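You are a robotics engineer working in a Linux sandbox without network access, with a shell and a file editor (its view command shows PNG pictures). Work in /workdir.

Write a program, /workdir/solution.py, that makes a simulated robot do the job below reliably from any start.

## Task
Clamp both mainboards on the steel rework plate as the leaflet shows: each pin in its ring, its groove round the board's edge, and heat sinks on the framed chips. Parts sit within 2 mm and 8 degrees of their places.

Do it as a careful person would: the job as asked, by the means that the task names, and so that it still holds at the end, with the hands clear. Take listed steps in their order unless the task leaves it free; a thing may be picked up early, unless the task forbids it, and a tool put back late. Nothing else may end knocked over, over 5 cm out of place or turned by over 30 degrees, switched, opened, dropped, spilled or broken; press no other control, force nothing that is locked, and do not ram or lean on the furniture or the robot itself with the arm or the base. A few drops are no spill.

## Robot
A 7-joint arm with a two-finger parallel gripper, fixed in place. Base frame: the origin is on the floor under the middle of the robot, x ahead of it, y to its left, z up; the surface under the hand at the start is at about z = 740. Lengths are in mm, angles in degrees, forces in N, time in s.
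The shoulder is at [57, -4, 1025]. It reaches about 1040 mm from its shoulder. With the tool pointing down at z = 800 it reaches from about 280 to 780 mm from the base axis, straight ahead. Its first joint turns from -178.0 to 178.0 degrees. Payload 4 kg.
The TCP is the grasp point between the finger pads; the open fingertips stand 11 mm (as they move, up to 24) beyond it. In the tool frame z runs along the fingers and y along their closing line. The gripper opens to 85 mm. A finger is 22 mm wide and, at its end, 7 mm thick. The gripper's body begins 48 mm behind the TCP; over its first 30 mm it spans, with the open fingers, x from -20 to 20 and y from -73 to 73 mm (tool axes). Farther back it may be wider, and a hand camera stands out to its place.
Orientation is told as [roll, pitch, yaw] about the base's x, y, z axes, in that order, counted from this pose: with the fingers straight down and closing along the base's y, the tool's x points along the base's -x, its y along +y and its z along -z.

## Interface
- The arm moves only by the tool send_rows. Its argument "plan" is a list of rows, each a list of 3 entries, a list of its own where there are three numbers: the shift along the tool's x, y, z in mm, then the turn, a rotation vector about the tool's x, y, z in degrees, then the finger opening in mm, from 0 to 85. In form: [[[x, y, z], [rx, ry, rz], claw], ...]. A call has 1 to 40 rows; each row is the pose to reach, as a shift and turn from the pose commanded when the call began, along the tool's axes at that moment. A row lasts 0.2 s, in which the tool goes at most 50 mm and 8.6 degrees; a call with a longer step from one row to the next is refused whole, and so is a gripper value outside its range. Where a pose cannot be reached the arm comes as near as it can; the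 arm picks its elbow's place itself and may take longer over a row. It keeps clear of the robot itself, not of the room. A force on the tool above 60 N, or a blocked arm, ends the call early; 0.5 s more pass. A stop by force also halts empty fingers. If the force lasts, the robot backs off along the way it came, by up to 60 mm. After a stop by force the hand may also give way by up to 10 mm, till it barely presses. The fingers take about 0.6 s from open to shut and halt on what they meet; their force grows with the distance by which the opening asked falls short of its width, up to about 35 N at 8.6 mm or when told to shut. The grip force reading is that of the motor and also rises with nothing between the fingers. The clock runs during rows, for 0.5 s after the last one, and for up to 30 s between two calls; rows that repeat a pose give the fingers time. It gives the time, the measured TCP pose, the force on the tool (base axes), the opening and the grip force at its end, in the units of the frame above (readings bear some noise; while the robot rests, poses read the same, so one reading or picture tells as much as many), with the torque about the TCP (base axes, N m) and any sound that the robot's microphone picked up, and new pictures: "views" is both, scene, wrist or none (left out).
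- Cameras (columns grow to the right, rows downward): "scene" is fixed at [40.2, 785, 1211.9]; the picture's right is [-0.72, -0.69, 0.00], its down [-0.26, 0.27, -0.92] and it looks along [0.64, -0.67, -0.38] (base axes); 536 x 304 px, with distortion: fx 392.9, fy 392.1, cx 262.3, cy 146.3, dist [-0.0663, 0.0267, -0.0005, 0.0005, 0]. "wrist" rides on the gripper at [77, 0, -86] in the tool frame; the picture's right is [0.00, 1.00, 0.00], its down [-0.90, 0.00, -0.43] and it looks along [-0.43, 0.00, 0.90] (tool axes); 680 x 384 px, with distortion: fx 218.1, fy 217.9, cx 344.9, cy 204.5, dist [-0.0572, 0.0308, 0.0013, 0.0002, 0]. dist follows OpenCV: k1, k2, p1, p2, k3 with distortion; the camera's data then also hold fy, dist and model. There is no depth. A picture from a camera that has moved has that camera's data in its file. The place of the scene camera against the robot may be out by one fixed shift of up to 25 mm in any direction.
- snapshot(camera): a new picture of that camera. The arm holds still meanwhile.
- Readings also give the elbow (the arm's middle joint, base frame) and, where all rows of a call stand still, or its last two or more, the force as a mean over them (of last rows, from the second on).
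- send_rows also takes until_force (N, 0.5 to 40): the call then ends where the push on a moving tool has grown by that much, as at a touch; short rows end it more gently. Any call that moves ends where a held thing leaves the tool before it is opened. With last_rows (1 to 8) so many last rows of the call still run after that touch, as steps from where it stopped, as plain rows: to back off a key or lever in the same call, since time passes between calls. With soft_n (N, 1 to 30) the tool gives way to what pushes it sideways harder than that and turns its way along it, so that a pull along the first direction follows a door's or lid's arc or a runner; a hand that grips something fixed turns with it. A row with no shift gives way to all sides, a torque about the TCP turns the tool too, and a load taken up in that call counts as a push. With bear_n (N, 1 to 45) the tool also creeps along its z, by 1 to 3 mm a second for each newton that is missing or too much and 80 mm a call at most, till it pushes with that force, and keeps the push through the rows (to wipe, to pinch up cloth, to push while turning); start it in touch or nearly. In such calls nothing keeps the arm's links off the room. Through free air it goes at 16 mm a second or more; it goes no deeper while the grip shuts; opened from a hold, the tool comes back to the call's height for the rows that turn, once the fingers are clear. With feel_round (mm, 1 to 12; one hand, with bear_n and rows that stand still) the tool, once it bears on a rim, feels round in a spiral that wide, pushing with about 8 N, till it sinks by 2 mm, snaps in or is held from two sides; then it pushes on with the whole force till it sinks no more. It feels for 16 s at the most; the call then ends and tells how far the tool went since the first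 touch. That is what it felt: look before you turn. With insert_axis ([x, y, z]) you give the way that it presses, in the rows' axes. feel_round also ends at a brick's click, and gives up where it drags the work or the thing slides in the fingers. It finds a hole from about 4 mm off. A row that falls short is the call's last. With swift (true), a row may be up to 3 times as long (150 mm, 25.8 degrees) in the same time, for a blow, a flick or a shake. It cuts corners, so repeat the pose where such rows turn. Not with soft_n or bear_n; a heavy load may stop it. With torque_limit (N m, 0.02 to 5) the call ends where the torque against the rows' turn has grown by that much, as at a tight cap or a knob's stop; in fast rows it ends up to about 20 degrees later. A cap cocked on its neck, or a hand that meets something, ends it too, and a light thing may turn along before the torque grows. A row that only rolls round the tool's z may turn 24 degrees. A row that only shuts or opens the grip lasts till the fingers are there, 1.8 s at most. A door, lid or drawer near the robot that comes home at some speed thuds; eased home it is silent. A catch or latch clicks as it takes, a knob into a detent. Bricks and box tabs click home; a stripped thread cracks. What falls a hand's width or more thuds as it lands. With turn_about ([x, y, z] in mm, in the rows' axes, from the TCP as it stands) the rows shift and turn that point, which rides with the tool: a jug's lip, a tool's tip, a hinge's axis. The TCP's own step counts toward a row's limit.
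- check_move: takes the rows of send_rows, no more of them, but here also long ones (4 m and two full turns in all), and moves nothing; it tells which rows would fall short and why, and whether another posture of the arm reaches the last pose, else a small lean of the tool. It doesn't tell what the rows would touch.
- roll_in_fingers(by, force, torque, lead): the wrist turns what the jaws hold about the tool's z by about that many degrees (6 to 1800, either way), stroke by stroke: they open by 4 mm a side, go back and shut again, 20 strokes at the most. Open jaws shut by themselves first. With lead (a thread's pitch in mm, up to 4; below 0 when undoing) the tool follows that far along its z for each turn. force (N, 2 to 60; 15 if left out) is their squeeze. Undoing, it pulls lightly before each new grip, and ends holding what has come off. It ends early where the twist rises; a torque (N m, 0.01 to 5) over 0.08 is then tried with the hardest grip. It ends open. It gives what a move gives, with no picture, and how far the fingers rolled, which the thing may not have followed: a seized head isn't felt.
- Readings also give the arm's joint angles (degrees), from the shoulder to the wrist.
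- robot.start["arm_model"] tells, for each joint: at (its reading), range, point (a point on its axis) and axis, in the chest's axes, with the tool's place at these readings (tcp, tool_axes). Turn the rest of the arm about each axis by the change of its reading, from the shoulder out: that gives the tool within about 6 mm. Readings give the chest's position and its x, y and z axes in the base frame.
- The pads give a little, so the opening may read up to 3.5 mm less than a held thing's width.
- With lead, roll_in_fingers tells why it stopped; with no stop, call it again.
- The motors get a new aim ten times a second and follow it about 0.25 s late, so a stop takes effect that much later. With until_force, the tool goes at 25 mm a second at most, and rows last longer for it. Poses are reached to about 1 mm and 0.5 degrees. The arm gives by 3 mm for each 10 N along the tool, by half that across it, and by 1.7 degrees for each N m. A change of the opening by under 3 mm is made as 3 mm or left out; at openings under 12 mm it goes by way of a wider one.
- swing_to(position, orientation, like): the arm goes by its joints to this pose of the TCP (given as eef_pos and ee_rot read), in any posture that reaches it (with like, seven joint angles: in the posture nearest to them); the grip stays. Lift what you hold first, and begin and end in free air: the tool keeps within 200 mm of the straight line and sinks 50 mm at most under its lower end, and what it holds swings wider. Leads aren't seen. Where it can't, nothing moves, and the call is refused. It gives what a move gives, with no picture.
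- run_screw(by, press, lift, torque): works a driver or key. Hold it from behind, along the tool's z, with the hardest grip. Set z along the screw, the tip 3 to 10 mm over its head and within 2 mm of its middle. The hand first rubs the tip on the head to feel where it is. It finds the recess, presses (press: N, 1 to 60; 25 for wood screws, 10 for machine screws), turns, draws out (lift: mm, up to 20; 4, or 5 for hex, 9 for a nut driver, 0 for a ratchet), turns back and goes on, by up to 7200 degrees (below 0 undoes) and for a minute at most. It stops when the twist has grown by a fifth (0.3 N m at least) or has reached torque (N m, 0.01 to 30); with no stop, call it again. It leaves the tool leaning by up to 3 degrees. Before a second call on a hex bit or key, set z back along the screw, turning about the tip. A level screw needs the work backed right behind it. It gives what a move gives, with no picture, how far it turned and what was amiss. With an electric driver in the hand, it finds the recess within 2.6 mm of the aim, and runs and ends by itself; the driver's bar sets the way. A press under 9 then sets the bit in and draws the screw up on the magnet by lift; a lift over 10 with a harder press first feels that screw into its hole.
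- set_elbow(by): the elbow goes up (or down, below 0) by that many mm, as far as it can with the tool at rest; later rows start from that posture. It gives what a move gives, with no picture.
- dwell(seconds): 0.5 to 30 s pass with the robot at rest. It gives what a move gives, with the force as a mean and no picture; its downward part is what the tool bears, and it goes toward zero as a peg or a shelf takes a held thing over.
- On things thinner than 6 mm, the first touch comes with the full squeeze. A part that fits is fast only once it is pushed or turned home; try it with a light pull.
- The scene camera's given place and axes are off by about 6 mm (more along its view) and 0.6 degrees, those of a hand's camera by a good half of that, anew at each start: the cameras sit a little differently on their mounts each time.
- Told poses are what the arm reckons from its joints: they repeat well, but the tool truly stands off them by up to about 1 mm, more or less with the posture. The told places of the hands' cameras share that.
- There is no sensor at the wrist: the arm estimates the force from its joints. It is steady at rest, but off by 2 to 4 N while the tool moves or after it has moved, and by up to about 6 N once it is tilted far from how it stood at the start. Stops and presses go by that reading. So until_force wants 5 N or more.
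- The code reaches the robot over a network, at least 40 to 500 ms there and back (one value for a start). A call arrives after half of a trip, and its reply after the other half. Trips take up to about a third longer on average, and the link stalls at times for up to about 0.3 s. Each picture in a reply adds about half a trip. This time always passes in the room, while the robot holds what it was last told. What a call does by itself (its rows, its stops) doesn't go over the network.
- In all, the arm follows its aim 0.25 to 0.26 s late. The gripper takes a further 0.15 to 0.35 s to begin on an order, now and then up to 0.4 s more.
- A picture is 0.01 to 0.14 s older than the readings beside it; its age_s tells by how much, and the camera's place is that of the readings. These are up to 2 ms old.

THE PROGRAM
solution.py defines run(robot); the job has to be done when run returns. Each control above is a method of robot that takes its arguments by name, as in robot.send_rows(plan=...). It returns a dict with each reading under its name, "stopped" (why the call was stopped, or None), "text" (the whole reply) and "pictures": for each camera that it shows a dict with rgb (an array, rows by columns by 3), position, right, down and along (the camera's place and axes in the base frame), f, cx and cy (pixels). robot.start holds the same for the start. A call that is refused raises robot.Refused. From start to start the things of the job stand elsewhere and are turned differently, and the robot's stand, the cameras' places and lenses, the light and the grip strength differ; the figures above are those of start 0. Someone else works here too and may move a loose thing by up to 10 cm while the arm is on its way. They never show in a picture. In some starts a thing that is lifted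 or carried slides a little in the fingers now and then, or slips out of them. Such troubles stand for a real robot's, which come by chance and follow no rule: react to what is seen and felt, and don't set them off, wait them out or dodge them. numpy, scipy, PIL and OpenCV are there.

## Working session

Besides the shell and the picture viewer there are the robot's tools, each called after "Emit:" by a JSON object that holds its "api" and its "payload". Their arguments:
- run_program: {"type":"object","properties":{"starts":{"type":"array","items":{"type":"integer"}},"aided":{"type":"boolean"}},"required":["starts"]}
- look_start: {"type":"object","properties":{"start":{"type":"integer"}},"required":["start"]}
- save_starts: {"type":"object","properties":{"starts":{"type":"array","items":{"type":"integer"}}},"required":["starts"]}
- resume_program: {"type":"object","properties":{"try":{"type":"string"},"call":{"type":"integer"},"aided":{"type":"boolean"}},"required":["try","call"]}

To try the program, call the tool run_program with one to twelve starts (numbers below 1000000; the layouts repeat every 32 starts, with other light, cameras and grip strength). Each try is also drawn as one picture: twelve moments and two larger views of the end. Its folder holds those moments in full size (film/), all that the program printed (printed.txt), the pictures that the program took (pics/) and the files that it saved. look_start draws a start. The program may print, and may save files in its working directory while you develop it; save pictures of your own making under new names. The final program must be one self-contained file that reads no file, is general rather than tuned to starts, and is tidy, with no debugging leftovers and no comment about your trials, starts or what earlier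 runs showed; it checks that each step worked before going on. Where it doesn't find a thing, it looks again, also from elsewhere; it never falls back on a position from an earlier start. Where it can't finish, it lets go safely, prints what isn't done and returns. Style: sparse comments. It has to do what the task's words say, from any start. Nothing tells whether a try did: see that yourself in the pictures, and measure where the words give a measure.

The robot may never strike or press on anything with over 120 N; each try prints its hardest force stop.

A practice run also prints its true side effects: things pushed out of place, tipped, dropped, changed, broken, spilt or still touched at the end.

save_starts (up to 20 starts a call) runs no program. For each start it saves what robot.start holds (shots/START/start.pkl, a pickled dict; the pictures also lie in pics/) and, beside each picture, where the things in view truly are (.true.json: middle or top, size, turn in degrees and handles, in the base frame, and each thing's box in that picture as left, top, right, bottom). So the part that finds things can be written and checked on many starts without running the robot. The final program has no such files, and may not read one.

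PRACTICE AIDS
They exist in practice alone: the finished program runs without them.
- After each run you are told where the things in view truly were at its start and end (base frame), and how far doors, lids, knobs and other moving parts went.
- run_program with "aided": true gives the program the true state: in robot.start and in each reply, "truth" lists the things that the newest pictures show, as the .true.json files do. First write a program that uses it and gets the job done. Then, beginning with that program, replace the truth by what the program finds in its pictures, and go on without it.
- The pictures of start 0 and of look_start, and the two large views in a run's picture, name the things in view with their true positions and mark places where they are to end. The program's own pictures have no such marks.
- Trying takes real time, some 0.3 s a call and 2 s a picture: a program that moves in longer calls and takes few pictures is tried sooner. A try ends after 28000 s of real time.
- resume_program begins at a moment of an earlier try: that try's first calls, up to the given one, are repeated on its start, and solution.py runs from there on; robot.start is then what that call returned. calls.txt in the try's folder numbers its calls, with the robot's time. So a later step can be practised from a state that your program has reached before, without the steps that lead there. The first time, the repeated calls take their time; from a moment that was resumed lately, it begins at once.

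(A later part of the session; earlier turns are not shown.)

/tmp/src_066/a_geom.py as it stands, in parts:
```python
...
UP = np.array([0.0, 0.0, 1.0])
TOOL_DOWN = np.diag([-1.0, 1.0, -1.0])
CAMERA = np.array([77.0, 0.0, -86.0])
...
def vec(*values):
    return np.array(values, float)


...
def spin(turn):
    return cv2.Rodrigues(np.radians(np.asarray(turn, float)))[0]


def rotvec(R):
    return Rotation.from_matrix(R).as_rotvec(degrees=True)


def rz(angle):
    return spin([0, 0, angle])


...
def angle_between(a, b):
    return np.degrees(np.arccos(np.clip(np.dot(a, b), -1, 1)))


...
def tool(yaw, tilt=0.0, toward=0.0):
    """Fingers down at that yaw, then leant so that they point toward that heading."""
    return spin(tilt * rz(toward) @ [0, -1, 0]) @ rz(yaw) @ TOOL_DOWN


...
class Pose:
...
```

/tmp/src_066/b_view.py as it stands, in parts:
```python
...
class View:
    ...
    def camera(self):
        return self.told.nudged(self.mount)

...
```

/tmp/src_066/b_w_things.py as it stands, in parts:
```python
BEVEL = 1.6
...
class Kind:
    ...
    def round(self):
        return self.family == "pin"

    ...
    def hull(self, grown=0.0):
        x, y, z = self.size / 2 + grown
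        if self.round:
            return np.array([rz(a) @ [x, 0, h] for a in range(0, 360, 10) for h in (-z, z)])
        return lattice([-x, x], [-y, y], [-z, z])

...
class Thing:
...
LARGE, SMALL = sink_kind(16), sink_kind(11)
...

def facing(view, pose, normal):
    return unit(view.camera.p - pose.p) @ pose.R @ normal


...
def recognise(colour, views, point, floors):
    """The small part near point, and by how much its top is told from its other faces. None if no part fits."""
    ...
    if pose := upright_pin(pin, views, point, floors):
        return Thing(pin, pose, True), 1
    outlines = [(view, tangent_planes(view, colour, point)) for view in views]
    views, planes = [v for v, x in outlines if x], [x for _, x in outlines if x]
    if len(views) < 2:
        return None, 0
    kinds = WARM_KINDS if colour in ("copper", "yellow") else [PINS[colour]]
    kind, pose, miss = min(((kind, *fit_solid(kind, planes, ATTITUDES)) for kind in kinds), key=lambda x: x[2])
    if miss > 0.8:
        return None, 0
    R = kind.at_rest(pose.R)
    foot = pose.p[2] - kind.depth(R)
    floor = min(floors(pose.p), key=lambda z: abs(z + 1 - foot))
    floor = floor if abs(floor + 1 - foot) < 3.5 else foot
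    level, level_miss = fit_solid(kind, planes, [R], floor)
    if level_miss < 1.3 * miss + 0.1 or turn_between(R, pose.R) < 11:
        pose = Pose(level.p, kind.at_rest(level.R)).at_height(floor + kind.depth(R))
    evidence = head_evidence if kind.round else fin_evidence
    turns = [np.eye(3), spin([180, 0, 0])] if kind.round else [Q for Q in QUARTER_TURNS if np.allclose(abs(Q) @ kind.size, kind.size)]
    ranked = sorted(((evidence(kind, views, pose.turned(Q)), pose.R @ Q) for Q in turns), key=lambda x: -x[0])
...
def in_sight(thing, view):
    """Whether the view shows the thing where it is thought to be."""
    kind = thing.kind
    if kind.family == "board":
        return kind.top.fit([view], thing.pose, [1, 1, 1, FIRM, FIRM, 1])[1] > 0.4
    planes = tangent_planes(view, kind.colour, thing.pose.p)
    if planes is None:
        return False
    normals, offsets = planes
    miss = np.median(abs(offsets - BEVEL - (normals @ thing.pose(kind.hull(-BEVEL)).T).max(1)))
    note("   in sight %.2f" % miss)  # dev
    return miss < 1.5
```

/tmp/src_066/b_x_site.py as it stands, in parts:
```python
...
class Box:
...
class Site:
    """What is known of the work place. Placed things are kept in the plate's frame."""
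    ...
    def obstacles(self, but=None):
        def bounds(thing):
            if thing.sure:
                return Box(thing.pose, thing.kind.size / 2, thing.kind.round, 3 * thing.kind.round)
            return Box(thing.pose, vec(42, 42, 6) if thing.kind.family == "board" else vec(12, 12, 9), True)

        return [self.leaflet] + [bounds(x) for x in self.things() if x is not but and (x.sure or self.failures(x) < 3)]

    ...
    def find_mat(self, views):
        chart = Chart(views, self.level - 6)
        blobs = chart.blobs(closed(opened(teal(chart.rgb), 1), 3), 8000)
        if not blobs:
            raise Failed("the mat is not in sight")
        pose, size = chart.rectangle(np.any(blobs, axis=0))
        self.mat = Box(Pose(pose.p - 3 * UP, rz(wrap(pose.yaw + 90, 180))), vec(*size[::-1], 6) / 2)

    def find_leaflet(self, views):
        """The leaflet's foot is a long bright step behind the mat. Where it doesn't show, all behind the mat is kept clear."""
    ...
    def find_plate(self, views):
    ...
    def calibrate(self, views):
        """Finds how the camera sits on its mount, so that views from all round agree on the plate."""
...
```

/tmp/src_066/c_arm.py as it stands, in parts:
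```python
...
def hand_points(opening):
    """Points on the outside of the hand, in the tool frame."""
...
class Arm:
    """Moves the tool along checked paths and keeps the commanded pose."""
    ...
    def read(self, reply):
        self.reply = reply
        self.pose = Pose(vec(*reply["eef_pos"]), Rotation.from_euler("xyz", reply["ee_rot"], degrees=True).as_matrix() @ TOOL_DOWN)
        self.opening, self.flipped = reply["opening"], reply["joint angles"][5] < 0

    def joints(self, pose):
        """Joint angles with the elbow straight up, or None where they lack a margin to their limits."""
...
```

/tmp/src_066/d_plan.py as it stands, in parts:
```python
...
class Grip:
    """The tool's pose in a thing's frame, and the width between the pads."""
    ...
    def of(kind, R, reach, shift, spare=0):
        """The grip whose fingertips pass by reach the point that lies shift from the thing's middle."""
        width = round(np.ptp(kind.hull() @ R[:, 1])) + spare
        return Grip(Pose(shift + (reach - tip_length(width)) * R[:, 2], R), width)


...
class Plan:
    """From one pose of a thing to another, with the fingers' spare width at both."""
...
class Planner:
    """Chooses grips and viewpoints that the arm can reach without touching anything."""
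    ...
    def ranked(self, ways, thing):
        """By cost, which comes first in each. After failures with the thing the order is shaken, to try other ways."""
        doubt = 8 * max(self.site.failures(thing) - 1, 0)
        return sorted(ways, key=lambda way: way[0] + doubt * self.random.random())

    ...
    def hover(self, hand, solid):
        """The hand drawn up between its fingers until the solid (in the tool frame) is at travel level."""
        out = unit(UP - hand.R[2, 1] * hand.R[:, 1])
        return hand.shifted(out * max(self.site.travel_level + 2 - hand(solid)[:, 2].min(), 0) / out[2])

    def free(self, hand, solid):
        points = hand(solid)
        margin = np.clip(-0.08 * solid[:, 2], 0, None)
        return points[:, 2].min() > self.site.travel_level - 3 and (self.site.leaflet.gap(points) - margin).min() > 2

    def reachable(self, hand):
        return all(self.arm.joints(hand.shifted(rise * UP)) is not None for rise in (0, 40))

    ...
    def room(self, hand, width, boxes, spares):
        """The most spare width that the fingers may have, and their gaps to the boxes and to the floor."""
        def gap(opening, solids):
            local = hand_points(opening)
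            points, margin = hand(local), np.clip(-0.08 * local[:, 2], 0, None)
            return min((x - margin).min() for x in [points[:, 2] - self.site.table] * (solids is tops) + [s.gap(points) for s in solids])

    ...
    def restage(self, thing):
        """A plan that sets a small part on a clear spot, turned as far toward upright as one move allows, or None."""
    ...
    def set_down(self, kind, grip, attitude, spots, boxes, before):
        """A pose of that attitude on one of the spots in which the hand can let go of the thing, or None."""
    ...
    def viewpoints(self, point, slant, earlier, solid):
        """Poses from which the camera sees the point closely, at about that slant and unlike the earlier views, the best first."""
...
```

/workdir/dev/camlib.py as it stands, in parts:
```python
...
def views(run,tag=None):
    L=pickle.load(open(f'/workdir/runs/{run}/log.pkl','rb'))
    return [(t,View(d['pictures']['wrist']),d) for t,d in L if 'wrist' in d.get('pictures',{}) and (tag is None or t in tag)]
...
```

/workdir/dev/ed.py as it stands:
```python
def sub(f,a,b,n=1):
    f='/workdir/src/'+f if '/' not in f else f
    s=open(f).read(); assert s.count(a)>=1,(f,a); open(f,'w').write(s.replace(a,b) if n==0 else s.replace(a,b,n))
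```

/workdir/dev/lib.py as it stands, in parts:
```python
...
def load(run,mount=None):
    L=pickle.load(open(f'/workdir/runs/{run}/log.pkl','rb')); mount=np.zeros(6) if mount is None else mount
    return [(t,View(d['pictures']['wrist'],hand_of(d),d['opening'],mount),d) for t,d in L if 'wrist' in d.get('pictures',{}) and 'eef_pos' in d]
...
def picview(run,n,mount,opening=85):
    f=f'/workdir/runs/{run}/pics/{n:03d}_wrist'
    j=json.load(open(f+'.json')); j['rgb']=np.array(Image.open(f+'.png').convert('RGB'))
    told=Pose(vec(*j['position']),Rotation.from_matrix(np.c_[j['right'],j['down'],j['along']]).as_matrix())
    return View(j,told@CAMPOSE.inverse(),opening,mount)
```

View /tmp/a.png

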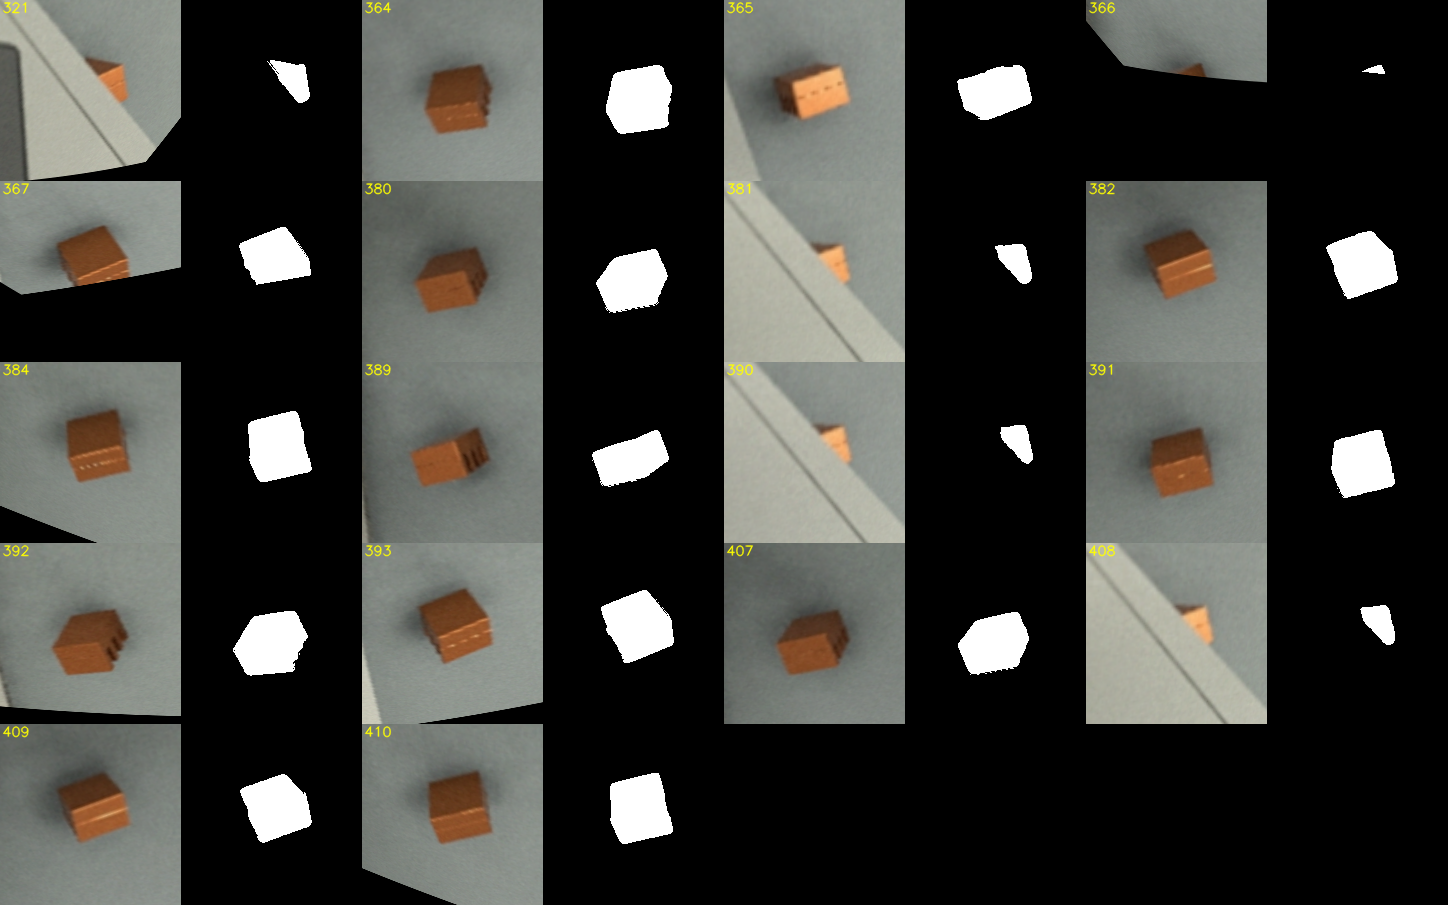

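```bash
cd /workdir && sed -n 110,250p src/d_plan.py; cat src/c_arm.py; cat dev/build.py dev/ed.py
```

```text
        ways = self.ranked(ways, thing)
        for margin in (1.5, 0.5, min(best_gap - 1, 0)) if self.site.nearly_placed(thing) else (1.5, 0.5):
            for _, start, grip, end_spare in ways:
                if spare := self.take(thing, start, grip, boxes, margin):
                    return Plan(grip, start, spare, end, end_spare)
        return None

    def free_spots(self, thing):
        """Clear spots on the mat in easy reach, the nearest first."""
        site = self.site
        x, y = site.mat.half[:2] - 35
        spots = site.mat.pose(lattice(np.arange(-x, x, 15), np.arange(-y, y, 15), [3]))
        room = np.min([box.gap(spots) for box in site.obstacles(thing) + site.tops()[1:]], axis=0)
        out = np.linalg.norm((spots - self.arm.shoulder)[:, :2], axis=1)
        cost = 12 * np.maximum(60 - room, 0) + 3 * np.maximum(abs(out - 500) - 70, 0) + 0.3 * np.linalg.norm(spots - thing.pose.p, axis=1)
        return [spots[i] for i in np.argsort(cost)[:30:6] if room[i] > 22]

    def restage(self, thing):
        """A plan that sets a small part on a clear spot, turned as far toward upright as one move allows, or None."""
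        kind, boxes, spots = thing.kind, self.site.obstacles(thing), self.free_spots(thing)
        on_end = kind.round and abs(thing.pose.R[2, 2]) > 0.7
        sides = [rz(a) for a in range(0, 360, 30 if on_end else 90)] + [spin([a, 0, 0]) for a in (90, -90)]
        ways = []
        for side, lean in itertools.product(sides, range(-180, 180, 5)):
            R = side @ spin([0, lean, 0]) @ TOOL_DOWN
            slant = angle_between(thing.pose.R @ R[:, 2], -UP)
            if slant > 52:
                continue
            grips = [(3 * abs(shift) - 4 * reach, Grip.of(kind, R, reach, shift * R[:, 0])) for reach in (4, 2.5, 1, -0.5, -2) for shift in (0, -6, 6)]
            for tilt in range(-50, 51, 5):
                attitude = spin([0, tilt, 0]) @ TOOL_DOWN @ R.T
                rest = kind.at_rest(attitude)
                if (fall := turn_between(attitude, rest)) < 27:
                    cost = 2 * angle_between(rest[:, 2], UP) + 1.2 * fall + 0.25 * (slant + abs(tilt))
                    ways += [(cost + extra, grip, attitude) for extra, grip in grips]
        take = cache(lambda grip, margin: self.take(thing, thing.pose, grip, boxes, margin))
        for margin, (_, grip, attitude) in itertools.product((1.5, 0.2, -1), self.ranked(ways, thing)):
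            if take(grip, margin) and (end := self.set_down(kind, grip, attitude, spots, boxes, thing.pose @ grip.tool)):
                return Plan(grip, thing.pose, take(grip, margin), end, 10)
        return None

    def can_right(self, kind, pose):
        """False if the thing would lie on its side with its top where the arm can't lean in from."""
        top = kind.at_rest(pose.R)[:, 2]
        leans = [tool(heading(top) + flip, 45, heading(-top)) for flip in (0, 180)]
        return abs(top[2]) > 0.7 or any(self.reachable(Pose(pose.p - 22 * R[:, 2], R)) for R in leans)

    def set_down(self, kind, grip, attitude, spots, boxes, before):
        """A pose of that attitude on one of the spots in which the hand can let go of the thing, or None."""
        for spot in spots:
            ends = [Pose(spot + kind.depth(attitude) * UP, rz(yaw) @ attitude) for yaw in range(0, 360, 20)]
            ends = [end for end in ends if self.reachable(end @ grip.tool) and self.can_right(kind, end)]
            for end in sorted(ends, key=lambda x: self.effort(x @ grip.tool, before) + abs(self.arm.joints(x @ grip.tool)[4]))[:5]:
                _, gap, floor = self.room(end @ grip.tool, grip.width, boxes, (10,))
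                if floor < 1.2:
                    break
                if gap > 6:
                    return end
        return None

    @staticmethod
    def pushes(start, base):
        """The side pushed toward and a board's path: straight on for a bit or to the base's edge, or in a curve."""
        skew = np.clip(wrap(base.pose.yaw - start.yaw, 90), -35, 35)
        for side in range(0, 360, 90):
            ahead = rz(side)[:, 0]
            way = start.R @ ahead @ base.pose.R
            brink = min(((base.half - 8 - np.sign(way) * base.pose.local(start.p)) / (abs(way) + 1e-6))[:2])
            curves = [(brink, 0)] if side % 180 else [(max(1.6 * abs(turn), 15), turn) for turn in (skew, -35, 35)]
            for run, turn in curves + [(22, 0), (50, 0)]:
                if 2 < run <= brink:
                    yield side, [start.shifted(-3 * start.R @ ahead)] + curve(start, run * ahead, turn)

    def pusher(self, kind, side, path, base, fixed, boxes):
        """The fingers' place on the base behind a board, for pushing it along the path toward that side, or None."""
        deep, wide, _ = abs(kind.size @ rz(side)).round()
        for opening, flip in itertools.product((int(wide - 16), int(wide - 30)), (0, 180)):
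            place = Pose((tip_length(opening) - 1.7) * UP - (deep / 2 + 10) * rz(side)[:, 0], rz(side + flip) @ TOOL_DOWN)
            hands = [pose @ place for pose in path[::3] + path[-1:]]
            tips = np.array([hand(lattice([-11, 0, 11], vec(-1, 1) * (opening / 2 + 7), [tip_length(opening) - 2])) for hand in hands])
            if base.covers(tips[0]).sum() > 2 and min(box.gap(x).min() for x, group in ((tips, fixed), (tips[0], boxes)) for box in group) > 1:
                joints = [self.arm.joints(hand) for hand in hands]
                if (all(q is not None for q in joints) and abs(np.diff(joints, axis=0)).max() < 40
                        and all(self.room(hand, opening, [self.site.leaflet], (0,))[1] > 1 for hand in (hands[0], hands[-1]))):
                    return Grip(place, opening)
        return None

    def slide(self, board):
        """A board on a bare top is too thin to pinch, so it is pushed till one end stands out over an edge of the mat or the plate.
        Searches the cheapest such series of pushes; gives the fingers' place and the board's path for the first one, or None."""
        site, kind = self.site, board.kind
        tops, boxes = site.tops(), site.obstacles(board)
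        base = tops[int(tops[1].covers(board.pose.p))]
        height = base.pose.p[2] + base.half[2]
        if abs(board.pose.p[2] - kind.depth(board.pose.R) - height) > 1.8:
            return None
        fixed = [site.leaflet] + [box for box in tops if box.pose.p[2] + box.half[2] > height]
        outline = kind.top.points[kind.top.layer == TAN][::2]
        grips = [Grip.of(kind, rz(side) @ TOOL_DOWN, 4.6, vec(0, end, 0)) for side in (90, 270) for end in (-26, 26)]
        ways, seen = [(0, None, [board.pose.levelled().at_height(height + 1.7)], None)], set()
        while ways and len(seen) < 250:
            (cost, side, path, first), *ways = self.ranked(ways, board)
            pose = path[-1]
            cell = (*pose.p[:2] // 12, wrap(pose.yaw, 180) // 10)
            if cell in seen:
                continue
            if side is not None:
                if not (pusher := self.pusher(kind, side, path, base, fixed, boxes)):
                    continue
                first = first or (pusher, path)
                if not base.covers(pose.p, -15) and any(self.take(board, pose, grip, boxes, 3) for grip in grips):
                    return first
            seen.add(cell)
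            for side, path in self.pushes(pose, base):
                swept = np.array([x(outline) for x in path[1::2] + path[-1:]])
                gaps = np.min([box.gap(swept).min(1) for box in fixed], axis=0)
                if gaps.min() > min(gaps[0] - 1, 1):
                    brushes = np.maximum(4 - gaps, 0).sum() + sum(np.maximum(4 - box.gap(swept).min(1), 0).sum() for box in boxes)
                    nearer = base.inside(pose.p) - base.inside(path[-1].p)
                    ways.append((cost + 5 + 0.05 * len(path) + 0.5 * brushes - 0.06 * nearer, side, path, first))
        return None

    def viewpoints(self, point, slant, earlier, solid):
        """Poses from which the camera sees the point closely, at about that slant and unlike the earlier views, the best first."""
        bearing, found = self.bearing(point), []
        seen = [unit(point - view.camera.p) for view in earlier]
        angles = [(8, 0), (38, 0)] + [(ahead, side) for ahead in (2, 18) for side in (-46, -33, 33, 46)]
        yaws = [self.arm.aim.yaw - 180] + [bearing + a for a in range(45, 316, 30)]
        for yaw, tilt in itertools.product(yaws, (0, 10, 20, 30)):
            R = tool(yaw, tilt, bearing)
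            height = self.site.travel_level + 2 - ((solid - CAMERA) @ R[2]).min() - point[2]
            for ahead, side in angles:
                sight = unit(R @ [-np.tan(np.radians(ahead)), np.tan(np.radians(side)), 1])
                if sight[2] < -0.5:
                    hand = Pose(point + sight * height / sight[2] - R @ CAMERA, R)
                    novelty = min([angle_between(sight, x) for x in seen] + [62])
                    travel = 0.08 * self.effort(hand, self.arm.aim) + 0.02 * np.linalg.norm(hand.p - self.arm.aim.p)
                    found.append((travel + 0.4 * tilt + 0.1 * ahead + 1.2 * abs(angle_between(sight, -UP) - slant) - novelty, hand))
        return [hand for _, hand in sorted(found, key=lambda x: x[0])]


@cache
def hand_points(opening):
    """Points on the outside of the hand, in the tool frame."""
    tip, half = tip_length(opening), opening / 2
    finger = np.vstack([
        lattice(np.linspace(-9, 9, 5), [half, half + 3.5, half + 7], [tip]),
        lattice([-11, 11], [half, half + 7], tip - vec(2, 8, 14, 20, 28, 37)),
        lattice([-7, 0, 7], [half + 12], tip - vec(5, 10, 20, 30)),
        lattice([-14, 0, 14], [half + 8, half + 24], [tip - 38]),
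        lattice([-20, 0, 20], [10, 30, 50 + half / 2], [-35, -48, -78])])
    round_ = np.radians(np.arange(0, 360, 30))
    wrist = np.vstack([np.c_[46 * np.cos(round_), 46 * np.sin(round_), np.full(12, z)] for z in (-80, -130, -200, -310)])
    camera = np.vstack([lattice([x], np.linspace(-26, 26, 5), [z]) for x, z in ((58, -92), (79, -82), (100, -73), (110, -100))])
    return np.vstack([finger, finger * [1, -1, 1], wrist, camera])


class Arm:
    """Moves the tool along checked paths and keeps the commanded pose."""

    def __init__(self, robot):
        self.robot = robot
        model = robot.start["arm_model"]
        joints = np.array(model["point"]) + robot.start["chest position"]
        tcp = np.array(model["tcp"]) + robot.start["chest position"]
        self.shoulder = vec(*joints[0, :2], joints[1, 2])
        self.upper, self.fore, self.hand = np.linalg.norm(np.diff([joints[1], joints[3], joints[5], tcp], axis=0), axis=1)
        self.read(robot.start)
        self.aim, self.claw = self.pose, 85.0

    def read(self, reply):
        self.reply = reply
        self.pose = Pose(vec(*reply["eef_pos"]), Rotation.from_euler("xyz", reply["ee_rot"], degrees=True).as_matrix() @ TOOL_DOWN)
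        self.opening, self.flipped = reply["opening"], reply["joint angles"][5] < 0

    def joints(self, pose):
        """Joint angles with the elbow straight up, or None where they lack a margin to their limits."""
        w = pose.p - self.hand * pose.R[:, 2] - self.shoulder
        d = np.linalg.norm(w)
        bend = np.degrees(np.arccos(np.clip((d * d - self.upper ** 2 - self.fore ** 2) / (2 * self.upper * self.fore), -1, 1)))
        if not 19 < bend < 138:
            return None
        lift = np.degrees(np.arccos(w[2] / d) - np.arcsin(self.fore * np.sin(np.radians(bend)) / d))
        M = (rz(heading(w)) @ spin([0, lift + bend, 0])).T @ pose.R
        q = vec(heading(w), lift, 0, bend, -heading(M[:, 2]), angle_between(M[:, 2], UP), wrap(heading(M[2]), 360))
        return q if abs(q[4]) < 130 and 14 < q[5] < 110 and abs(q[6]) < 158 else None

    @staticmethod
    def line(a, b, long_way=False, step=45.0):
        """Poses from a (left out) to b, with lean and yaw changing evenly."""
        leans = [align(-UP, x.R[:, 2]) for x in (a, b)]
        yaws = [heading((lean.T @ x.R @ TOOL_DOWN)[:, 0]) for lean, x in zip(leans, (a, b))]
        la, lb = map(rotvec, leans)
        turn = wrap(yaws[1] - yaws[0])
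        if long_way:
            turn -= np.copysign(360, turn)
        n = int(np.ceil(max(np.linalg.norm(b.p - a.p) / step, (abs(turn) + np.linalg.norm(lb - la)) / 7.8, 1e-6)))
        return [Pose(a.p + t * (b.p - a.p), spin(la + t * (lb - la)) @ rz(yaws[0] + t * turn) @ TOOL_DOWN)
                for t in np.arange(1, n + 1) / n]

    def route(self, a, b, free):
        """A path from a to b that the joints can follow and on which free(pose) holds."""
        def via(x, rise, pull):
            out = x.p[:2] - self.shoulder[:2]
            inner = vec(*(self.shoulder[:2] + out * (1 - pull + pull * 500 / np.linalg.norm(out))), x.p[2] + rise)
            return Pose(inner, x.R)

        def upright(x):
            return Pose(x.p, align(x.R[:, 2], -UP) @ x.R)

        detours = [([a], [b])]
        for rise, pull in ((15, 0.3), (30, 0.6), (40, 1.0)):
            detours.append(([a, via(a, rise, pull)], [via(b, rise, pull), b]))
        va, vb = via(a, 50, 1.0), via(b, 50, 1.0)
        detours.append(([a, va, upright(va)], [upright(vb), vb, b]))
        for (head, tail), long_way in itertools.product(detours, (False, True)):
            stops = head + tail
            path = [x for i in range(len(stops) - 1) for x in self.line(stops[i], stops[i + 1], long_way and i == len(head) - 1)]
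            q = [self.joints(x) for x in path]
            if any(x is None for x in q[1:]):
                continue
            q = [x for x in [self.joints(a)] + q if x is not None]
            if np.abs(np.diff(q, axis=0)).max(initial=0) < 40 and all(free(x) for x in path[:-1]):
                return path
        return None

    def follow(self, path, claw=None, look=False, **options):
        """Runs along the poses; returns False if a force ended the move early."""
        self.claw = self.claw if claw is None else float(np.clip(claw, 0, 85))
        while path:
            start, rows = self.aim, []
            for x in path[:40]:
                rel = start.inverse() @ x
                if np.linalg.norm(rotvec(rel.R)) > 165:
                    break
                rows.append([rel.p.tolist(), rotvec(rel.R).tolist(), self.claw])
            last, part, path = path[len(rows) - 1], path[:len(rows)], path[len(rows):]
            self.read(self.robot.send_rows(plan=rows, views="wrist" if look and not path else "none", **options))
            if self.reply["stopped"] or np.linalg.norm(self.pose.p - last.p) > 6:
                passed = [x for a, b in zip([start] + part, part) for x in [a] + self.line(a, b, step=0.2)]
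                nearest = min(passed, key=lambda x: np.linalg.norm(x.p - self.pose.p))
                on_path = np.linalg.norm(nearest.p - self.pose.p) < 1.5 and turn_between(nearest.R, self.pose.R) < 1
                self.aim = nearest if on_path else self.pose
                return False
            self.aim = last
        if "until_force" not in options:
            lag = self.aim.inverse() @ self.pose
            self.aim = self.aim.nudged(0.25 * np.r_[lag.p, rotvec(lag.R)])
        return True

    def swing(self, goal):
        euler = Rotation.from_matrix(goal.R @ TOOL_DOWN).as_euler("xyz", degrees=True)
        with suppress(self.robot.Refused):
            self.read(self.robot.swing_to(position=goal.p.tolist(), orientation=euler.tolist(), like=self.joints(goal).tolist()))
        self.aim = goal if np.linalg.norm(self.pose.p - goal.p) < 4 else self.pose

import glob,sys
src=''.join(open(f).read() for f in sorted(glob.glob('/workdir/src/*.py')))
if sys.argv[1:]==['final']:
    src=''.join(l for l in src.splitlines(True) if not l.rstrip().endswith('# dev'))
else:
    src+=open('/workdir/dev/devhead.py').read()
    for f in sys.argv[1:]: src+='\n\n'+open(f).read()
compile(src,'solution.py','exec')
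open('/workdir/solution.py','w').write(src); print(len(src.splitlines()),'lines')
def sub(f,a,b,n=1):
    f='/workdir/src/'+f if '/' not in f else f
    s=open(f).read(); assert s.count(a)>=1,(f,a); open(f,'w').write(s.replace(a,b) if n==0 else s.replace(a,b,n))
```

```bash
cd /workdir && cat > /tmp/e.py <<'E'
exec(open('dev/ed.py').read())
sub('d_plan.py','''        """Poses from which the camera sees the point closely, at about that slant and unlike the earlier views, the best first."""
        bearing, found = self.bearing(point), []
''','''        """Poses from which the camera sees the point closely and past the leaflet, at about that slant and unlike the earlier views.
        The best come first."""
        bearing, found = self.bearing(point), []
''')
sub('d_plan.py','''                    found.append((travel + 0.4 * tilt + 0.1 * ahead + 1.2 * abs(angle_between(sight, -UP) - slant) - novelty, hand))
''','''                    gaps = np.minimum(self.site.leaflet.gap(np.linspace(point, hand(CAMERA), 12)), 12)
                    hidden = 5 * (gaps[0] - gaps.min())
                    found.append((travel + hidden + 0.4 * tilt + 0.1 * ahead + 1.2 * abs(angle_between(sight, -UP) - slant) - novelty, hand))
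''')
sub('b_w_things.py','''    if miss > 0.8:
        return None, 0
''','''    if miss > 0.8:
        worst = max(range(len(views)), key=lambda i: outline_miss(kind, pose, planes[i]).mean())  # something may hide the part there
        return recognise(colour, views[:worst] + views[worst + 1:], point, floors) if len(views) > 3 else (None, 0)
''')
sub('b_w_things.py','''def facing(view, pose, normal):''','''def outline_miss(kind, pose, planes):
    normals, offsets = planes
    return abs(offsets - BEVEL - (normals @ pose(kind.hull(-BEVEL)).T).max(1))


def facing(view, pose, normal):''')
sub('b_w_things.py','''    normals, offsets = planes
    miss = np.median(abs(offsets - BEVEL - (normals @ thing.pose(kind.hull(-BEVEL)).T).max(1)))
''','''    miss = np.median(outline_miss(kind, thing.pose, planes))
''')
E
python3 /tmp/e.py && cat > /tmp/t2.py <<'E'
exec(open('/workdir/dev/lib.py').read())
run='066_start234'; mount=np.zeros(6)
N=[int(f.split('/')[-1].split('_')[0]) for f in sorted(glob.glob(f'/workdir/runs/{run}/pics/*_wrist.png'))]
print(N[:20])
site=Site()
ov=[picview(run,n,mount) for n in (385,386,387,388)]
site.find_mat(ov); site.find_leaflet(ov)
site.plate=Pose(vec(559,-24,752),rz(-4))
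for ser in ([380,381,382,384],[389,390,391,392],[407,408,409,410],[421,422,423,424]):
    t=time.time(); r=recognise('copper',[picview(run,n,mount) for n in ser],vec(809,253,748),site.floors); print(ser,r[1],round(time.time()-t,1))
    if r[0]: th=r[0]
class R: pass
rb=R(); rb.start=pickle.load(open(sorted(glob.glob('/workdir/shots/*/start.pkl'))[0],'rb'))
arm=Arm(rb); pl=Planner(arm,site); site.loose=[th]
print('gap',site.leaflet.gap(th.pose.p))
for n in (380,381,382,384,365,321):
    c=picview(run,n,mount).camera.p; print(n,site.leaflet.gap(np.linspace(th.pose.p,c,12)).round())
t=time.time(); p=pl.restage(th); print(time.time()-t)
if p: print(p.grip.tool.p,180-(p.start@p.grip.tool).tilt,180-(p.end@p.grip.tool).tilt,p.end.tilt,p.end.p,p.start_spare)
E
python3 /tmp/t2.py
```

```text
[0, 3, 4, 5, 7, 8, 10, 11, 13, 14, 16, 21, 23, 25, 26, 27, 36, 38, 41, 45]
leaflet [169.76 -38.23  -3.  ] -0.7500000000000001 218.0 mat [593.75  41.25 743.  ] 0.0 [149.25 338.25   3.  ]
   upright yellow [806.   254.78 748.22] dz 0.22 share 0.11 coloured 0.79
   upright yellow [805.95 254.76 748.27] dz 0.27 share 0.15 coloured 0.94
[380, 381, 382, 384] 0 0.4
   upright yellow [811.19 256.92 748.5 ] dz 0.50 share 0.09 coloured 0.78
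   upright yellow [811.19 256.92 748.5 ] dz 0.50 share 0.12 coloured 0.96
   recognise copper 16.0 [812.17 254.01 748.  ] up [0.96 0.29 0.  ] miss 0.25/0.59 margin 0.04 views 3
[389, 390, 391, 392] 0.043957404938126485 0.5
   upright yellow [804.21 252.89 748.49] dz 0.49 share 0.08 coloured 0.71
   upright yellow [804.49 252.87 748.22] dz 0.22 share 0.11 coloured 0.85
[407, 408, 409, 410] 0 0.5
   upright yellow [804.31 253.37 748.06] dz 0.06 share 0.08 coloured 0.71
   upright yellow [804.21 253.48 748.05] dz 0.05 share 0.14 coloured 0.85
[421, 422, 423, 424] 0 0.5
gap 33.59973125146095
380 [ 34.  37.  41.  45.  50.  57.  66.  76.  86.  97. 109. 120.]
381 [34. 24. 15.  5. -5.  3. 10. 18. 25. 33. 41. 48.]
382 [34. 29. 25. 20. 18. 24. 33. 44. 55. 66. 77. 89.]
384 [ 34.  32.  31.  33.  42.  54.  68.  84.  99. 115. 131. 147.]
365 [34. 28. 22. 16. 10.  6. 13. 21. 29. 37. 45. 53.]
321 [34. 23. 13.  3. -2.  7. 15. 23. 32. 40. 48. 57.]
0.5560073852539062
```

```bash
cd /workdir && cat > /tmp/t2.py <<'E'
exec(open('/workdir/dev/lib.py').read())
run='066_start234'; mount=np.zeros(6)
site=Site()
VERB=False
ov=[picview(run,n,mount) for n in (3,4,5,7)]
site.find_mat(ov); site.find_leaflet(ov); site.find_plate(ov)
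close=[picview(run,n,mount) for n in (8,10,11,13,14)]
VERB=True
site.calibrate(close); site.calibrate(close); site.find_mat(ov); site.find_leaflet(ov)
for ser in ([380,381,382,384],[389,390,391,392],[407,408,409,410],[421,422,423,424],[380,382,384],[380,382,384,389,391,392,393,364,365]):
    t=time.time(); r=recognise('copper',[picview(run,n,mount) for n in ser],vec(809,253,748),site.floors); print(ser,r[1],round(time.time()-t,1))
    if r[0]: th=r[0]
print(th.pose.R)
class R: pass
rb=R(); rb.start=pickle.load(open(sorted(glob.glob('/workdir/shots/*/start.pkl'))[0],'rb'))
arm=Arm(rb); pl=Planner(arm,site); site.loose=[th]
print('gap',site.leaflet.gap(th.pose.p))
t=time.time(); p=pl.restage(th); print(time.time()-t)
if p: print(p.grip.tool.p,180-(p.start@p.grip.tool).tilt,180-(p.end@p.grip.tool).tilt,p.end.tilt,p.end.p,p.start_spare)
pickle.dump((site.mat.pose.p,site.mat.pose.R,site.mat.half,site.leaflet.pose.p,site.leaflet.pose.R,site.leaflet.half,site.plate.p,site.plate.R,th.pose.p,th.pose.R),open('/tmp/s234.pkl','wb'))
kind=th.kind; boxes=site.obstacles(th)
for side in [rz(a) for a in range(0, 360,90)] + [spin([a, 0, 0]) for a in (90, -90)]:
  for lean in range(-180,180,10):
    Rr=side@spin([0,lean,0])@TOOL_DOWN
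    slant=angle_between(th.pose.R@Rr[:,2],-UP)
    if slant>52: continue
    g=Grip.of(kind,Rr,2.5,0*UP); h=th.pose@g.tool
    print('close',h.R[:,1].round(1),'z',h.R[:,2].round(2),'cam',h.R[:,0].round(1),pl.reachable(h),np.round(pl.room(h,g.width,boxes,(12,8,5,3)),1))
E
python3 /tmp/t2.py
```

```text
calibrate 5 [-2.01  0.01  0.72  0.25 -0.27 -0.11] [556.96 -22.35 752.  ] -3.5559891835126063 [0.08 0.01] rms [0.17 0.13 0.22 0.12 0.08 0.03]
calibrate 5 [-2.01  0.03  0.72  0.26 -0.27 -0.12] [556.96 -22.35 752.  ] -3.5529975145108557 [0.08 0.01] rms [0.17 0.13 0.22 0.12 0.09 0.03]
leaflet [169.81 -36.73  -3.  ] -0.5972116142511369 219.5 mat [594.66  45.45 743.  ] 0.15278838574886325 [149.27 338.32   3.  ]
   upright yellow [808.59 254.63 748.23] dz 0.23 share 0.10 coloured 0.88
   upright yellow [808.6  254.59 748.19] dz 0.19 share 0.14 coloured 1.00
   recognise copper 16.0 [810.94 254.93 748.  ] up [0.96 0.28 0.  ] miss 0.15/0.25 margin 0.33 views 3
[380, 381, 382, 384] 0.32942967426840014 0.5
   upright yellow [808.01 258.69 748.09] dz 0.09 share 0.07 coloured 0.72
   upright yellow [807.86 258.73 748.21] dz 0.21 share 0.12 coloured 0.81
   recognise copper 16.0 [811.38 254.63 748.  ] up [0.96 0.29 0.  ] miss 0.19/0.20 margin 0.55 views 3
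[389, 390, 391, 392] 0.5519160715064939 0.5
   upright yellow [807.34 252.46 747.74] dz -0.26 share 0.08 coloured 0.79
   upright yellow [807.32 252.51 747.79] dz -0.21 share 0.12 coloured 0.96
   recognise copper 16.0 [811.06 254.84 748.  ] up [ 0.96  0.29 -0.  ] miss 0.20/0.28 margin 0.26 views 3
[407, 408, 409, 410] 0.2583366202809495 0.4
   upright yellow [808.65 254.62 748.2 ] dz 0.20 share 0.10 coloured 0.86
   upright yellow [806.55 253.18 748.35] dz 0.35 share 0.12 coloured 0.93
   recognise copper 16.0 [811.26 255.13 748.  ] up [0.96 0.28 0.  ] miss 0.19/0.22 margin 0.16 views 3
[421, 422, 423, 424] 0.15942302301169303 0.4
   upright yellow [808.6  254.59 748.19] dz 0.19 share 0.14 coloured 1.00
   recognise copper 16.0 [810.94 254.93 748.  ] up [0.96 0.28 0.  ] miss 0.15/0.25 margin 0.33 views 3
[380, 382, 384] 0.32942967426840014 0.2
   upright yellow [809.04 253.45 748.08] dz 0.08 share 0.09 coloured 0.97
   recognise copper 16.0 [810.93 254.93 748.  ] up [0.96 0.29 0.  ] miss 0.24/0.26 margin 1.44 views 9
[380, 382, 384, 389, 391, 392, 393, 364, 365] 1.4364657864048107 0.6
[[ 0.   -0.29  0.96]
 [-0.    0.96  0.29]
 [-1.   -0.    0.  ]]
gap 26.726220288341693
0.6287307739257812
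close [-0.3  1.  -0. ] z [ 0.73  0.22 -0.64] cam [-0.6 -0.2 -0.8] False [  3.  -11.7 -13.5]
close [-0.3  1.  -0. ] z [ 0.62  0.18 -0.77] cam [-0.7 -0.2 -0.6] False [  3.  -11.1   0.3]
close [-0.3  1.  -0. ] z [ 0.48  0.14 -0.87] cam [-0.8 -0.2 -0.5] False [  3.  -12.1   1.3]
close [-0.3  1.  -0. ] z [ 0.33  0.1  -0.94] cam [-0.9 -0.3 -0.3] False [  3.  -20.2   2.6]
close [-0.3  1.  -0. ] z [ 0.17  0.05 -0.98] cam [-0.9 -0.3 -0.2] False [  3.  -25.4   4. ]
close [-0.3  1.  -0. ] z [ 0. -0. -1.] cam [-1.  -0.3 -0. ] False [  3.  -23.4   5.5]
close [-0.3  1.  -0. ] z [-0.17 -0.05 -0.98] cam [-0.9 -0.3  0.2] False [  3.  -25.8   4. ]
close [-0.3  1.  -0. ] z [-0.33 -0.1  -0.94] cam [-0.9 -0.3  0.3] False [  3.  -22.6   2.6]
close [-0.3  1.  -0. ] z [-0.48 -0.14 -0.87] cam [-0.8 -0.2  0.5] False [  3.  -25.1   1.3]
close [-0.3  1.  -0. ] z [-0.62 -0.18 -0.77] cam [-0.7 -0.2  0.6] False [  3.  -22.    0.3]
close [-0.3  1.  -0. ] z [-0.73 -0.22 -0.64] cam [-0.6 -0.2  0.8] False [  3.  -19.2  -0.7]
close [ 0.3 -1.   0. ] z [-0.73 -0.22 -0.64] cam [ 0.6  0.2 -0.8] False [  3.  -19.2 -13.5]
close [ 0.3 -1.   0. ] z [-0.62 -0.18 -0.77] cam [ 0.7  0.2 -0.6] False [  3.  -22.    0.3]
close [ 0.3 -1.   0. ] z [-0.48 -0.14 -0.87] cam [ 0.8  0.2 -0.5] False [  3.  -25.1   1.3]
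close [ 0.3 -1.   0. ] z [-0.33 -0.1  -0.94] cam [ 0.9  0.3 -0.3] False [  3.  -22.6   2.6]
close [ 0.3 -1.   0. ] z [-0.17 -0.05 -0.98] cam [ 0.9  0.3 -0.2] False [  3.  -25.8   4. ]
close [ 0.3 -1.   0. ] z [ 0. -0. -1.] cam [1.  0.3 0. ] False [  3.  -23.4   5.5]
close [ 0.3 -1.   0. ] z [ 0.17  0.05 -0.98] cam [0.9 0.3 0.2] False [  3.  -25.4   4. ]
close [ 0.3 -1.   0. ] z [ 0.33  0.1  -0.94] cam [0.9 0.3 0.3] True [  3.  -20.2   2.6]
close [ 0.3 -1.   0. ] z [ 0.48  0.14 -0.87] cam [0.8 0.2 0.5] True [  3.  -12.1   1.3]
close [ 0.3 -1.   0. ] z [ 0.62  0.18 -0.77] cam [0.7 0.2 0.6] False [  3.  -11.1   0.3]
close [ 0.3 -1.   0. ] z [ 0.73  0.22 -0.64] cam [0.6 0.2 0.8] False [  3.  -11.7  -0.7]
close [1.  0.3 0. ] z [ 0.22 -0.73 -0.64] cam [-0.2  0.6 -0.8] False [ 12.   14.1 -13.4]
close [1.  0.3 0. ] z [ 0.18 -0.62 -0.77] cam [-0.2  0.7 -0.6] False [12.  13.1  0.3]
close [1.  0.3 0. ] z [ 0.14 -0.48 -0.87] cam [-0.2  0.8 -0.5] False [12.  12.1  1.3]
close [1.  0.3 0. ] z [ 0.1  -0.33 -0.94] cam [-0.3  0.9 -0.3] False [12.  11.3  2.6]
close [1.  0.3 0. ] z [ 0.05 -0.17 -0.98] cam [-0.3  0.9 -0.2] False [12.   6.6  4. ]
close [1.  0.3 0. ] z [ 0. -0. -1.] cam [-0.3  1.  -0. ] False [ 12.  -10.9   5.5]
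close [1.  0.3 0. ] z [-0.05  0.17 -0.98] cam [-0.3  0.9  0.2] False [ 12.  -27.2   4. ]
close [1.  0.3 0. ] z [-0.1   0.33 -0.94] cam [-0.3  0.9  0.3] False [ 12.  -36.9   2.6]
close [1.  0.3 0. ] z [-0.14  0.48 -0.87] cam [-0.2  0.8  0.5] False [ 12.  -47.2   1.3]
close [1.  0.3 0. ] z [-0.18  0.62 -0.77] cam [-0.2  0.7  0.6] False [ 12.  -57.8   0.3]
close [1.  0.3 0. ] z [-0.22  0.73 -0.64] cam [-0.2  0.6  0.8] False [ 12.  -71.   -0.7]
close [-1.  -0.3 -0. ] z [-0.22  0.73 -0.64] cam [ 0.2 -0.6 -0.8] False [  12.  -108.6  -13.4]
close [-1.  -0.3 -0. ] z [-0.18  0.62 -0.77] cam [ 0.2 -0.7 -0.6] False [ 12.  -94.    0.3]
close [-1.  -0.3 -0. ] z [-0.14  0.48 -0.87] cam [ 0.2 -0.8 -0.5] False [ 12.  -79.7   1.3]
close [-1.  -0.3 -0. ] z [-0.1   0.33 -0.94] cam [ 0.3 -0.9 -0.3] False [ 12.  -66.3   2.6]
close [-1.  -0.3 -0. ] z [-0.05  0.17 -0.98] cam [ 0.3 -0.9 -0.2] False [ 12.  -52.8   4. ]
close [-1.  -0.3 -0. ] z [ 0. -0. -1.] cam [ 0.3 -1.   0. ] False [ 12.  -39.6   5.5]
close [-1.  -0.3 -0. ] z [ 0.05 -0.17 -0.98] cam [ 0.3 -0.9  0.2] False [ 12. -27.   4.]
close [-1.  -0.3 -0. ] z [ 0.1  -0.33 -0.94] cam [ 0.3 -0.9  0.3] False [ 12.  -15.4   2.6]
close [-1.  -0.3 -0. ] z [ 0.14 -0.48 -0.87] cam [ 0.2 -0.8  0.5] False [12.  -5.3  1.3]
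close [-1.  -0.3 -0. ] z [ 0.18 -0.62 -0.77] cam [ 0.2 -0.7  0.6] False [12.  13.1  0.3]
close [-1.  -0.3 -0. ] z [ 0.22 -0.73 -0.64] cam [ 0.2 -0.6  0.8] False [12.  14.1 -0.7]
```

```bash
cd /workdir && cat > /tmp/e.py <<'E'
exec(open('dev/ed.py').read())
sub('d_plan.py','''        """A plan that sets a small part on a clear spot, turned as far toward upright as one move allows, or None."""
''','''        """A plan that sets a small part on a clear spot, turned as far toward upright as one move allows, or None.
        Where room or reach is short, the fingers come askew and turn the part as they close."""
''')
sub('d_plan.py','''        take = cache(lambda grip, margin: self.take(thing, thing.pose, grip, boxes, margin))
        for margin, (_, grip, attitude) in itertools.product((1.5, 0.2, -1), self.ranked(ways, thing)):
            if take(grip, margin) and (end := self.set_down(kind, grip, attitude, spots, boxes, thing.pose @ grip.tool)):
                return Plan(grip, thing.pose, take(grip, margin), end, 10)
        return None
''','''        ways = self.ranked(ways, thing)
        for margin, skew in [(1.5, 0), (0.2, 0), (-1, 0)] + [(1.5, a) for a in (15, -15, 30, -30)]:
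            start = Pose(thing.pose.p, rz(skew) @ thing.pose.R)
            take = cache(lambda grip: self.take(thing, start, grip, boxes, margin) or 0)
            for _, grip, attitude in ways:
                if take(grip) > abs(skew) / 3 and (end := self.set_down(kind, grip, attitude, spots, boxes, start @ grip.tool)):
                    return Plan(grip, start, take(grip), end, 10)
        return None
''')
E
python3 /tmp/e.py && cat > /tmp/t3.py <<'E'
exec(open('/workdir/dev/lib.py').read())
mp,mR,mh,lp,lR,lh,pp,pR,tp,tR=pickle.load(open('/tmp/s234.pkl','rb'))
site=Site(); site.mat=Box(Pose(mp,mR),mh); site.leaflet=Box(Pose(lp,lR),lh); site.plate=Pose(pp,pR)
class R: pass
rb=R(); rb.start=pickle.load(open(sorted(glob.glob('/workdir/shots/*/start.pkl'))[0],'rb'))
arm=Arm(rb); pl=Planner(arm,site); arm.aim=Pose(vec(650,250,820),tool(180))
th=Thing(LARGE,Pose(tp,tR),True); site.loose=[th]
t=time.time(); p=pl.restage(th); print(time.time()-t)
if p:
    h=p.start@p.grip.tool
    print(rotvec(p.start.R@tR.T),p.grip.width,h.R[:,2],180-(p.end@p.grip.tool).tilt,p.end.tilt,p.end.p,p.start_spare,pl.room(h,p.grip.width,site.obstacles(th),(12,)))
    hv=pl.hover(h,hand_points(p.grip.width)); solid=np.vstack([hand_points(85),hand_points(p.grip.width+12)])
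    print('free wide',pl.free(hv,solid),'narrow',pl.free(hv,hand_points(p.grip.width+12)),arm.joints(hv))
seen=[]
class V: pass
for n in range(7):
    for g in pl.viewpoints(tp,35 if n<3 else 48,seen,hand_points(85)):
        if arm.joints(g) is not None and pl.free(g,hand_points(85)): break
    v=V(); v.camera=Pose(g(CAMERA),g.R); seen.append(v); arm.aim=g
    print(n,(v.camera.p-tp).round(),site.leaflet.gap(np.linspace(tp,v.camera.p,30)).min().round())
E
python3 /tmp/t3.py
```

```text
1.4273154735565186
[ 0.  0. 30.] 11 [ 0.42 -0.39 -0.82] 35.0 90.0 [600.04 177.14 754.  ] 12 (12, np.float64(7.265772124250958), np.float64(2.018660028547174))
free wide True narrow True [ 32.23  78.74   0.    20.1   35.2   74.49 -83.21]
0 [-43.  72. 129.] 27.0
1 [-67. -50. 129.] 12.0
2 [-133.  -13.  129.] 24.0
3 [-130.  -51.  129.] 16.0
4 [-118.   63.  129.] 27.0
5 [-101.   97.  129.] 27.0
6 [-68. 143. 144.] 27.0
```

```bash
cd /workdir && python3 dev/build.py
```

```text
1836 lines
```

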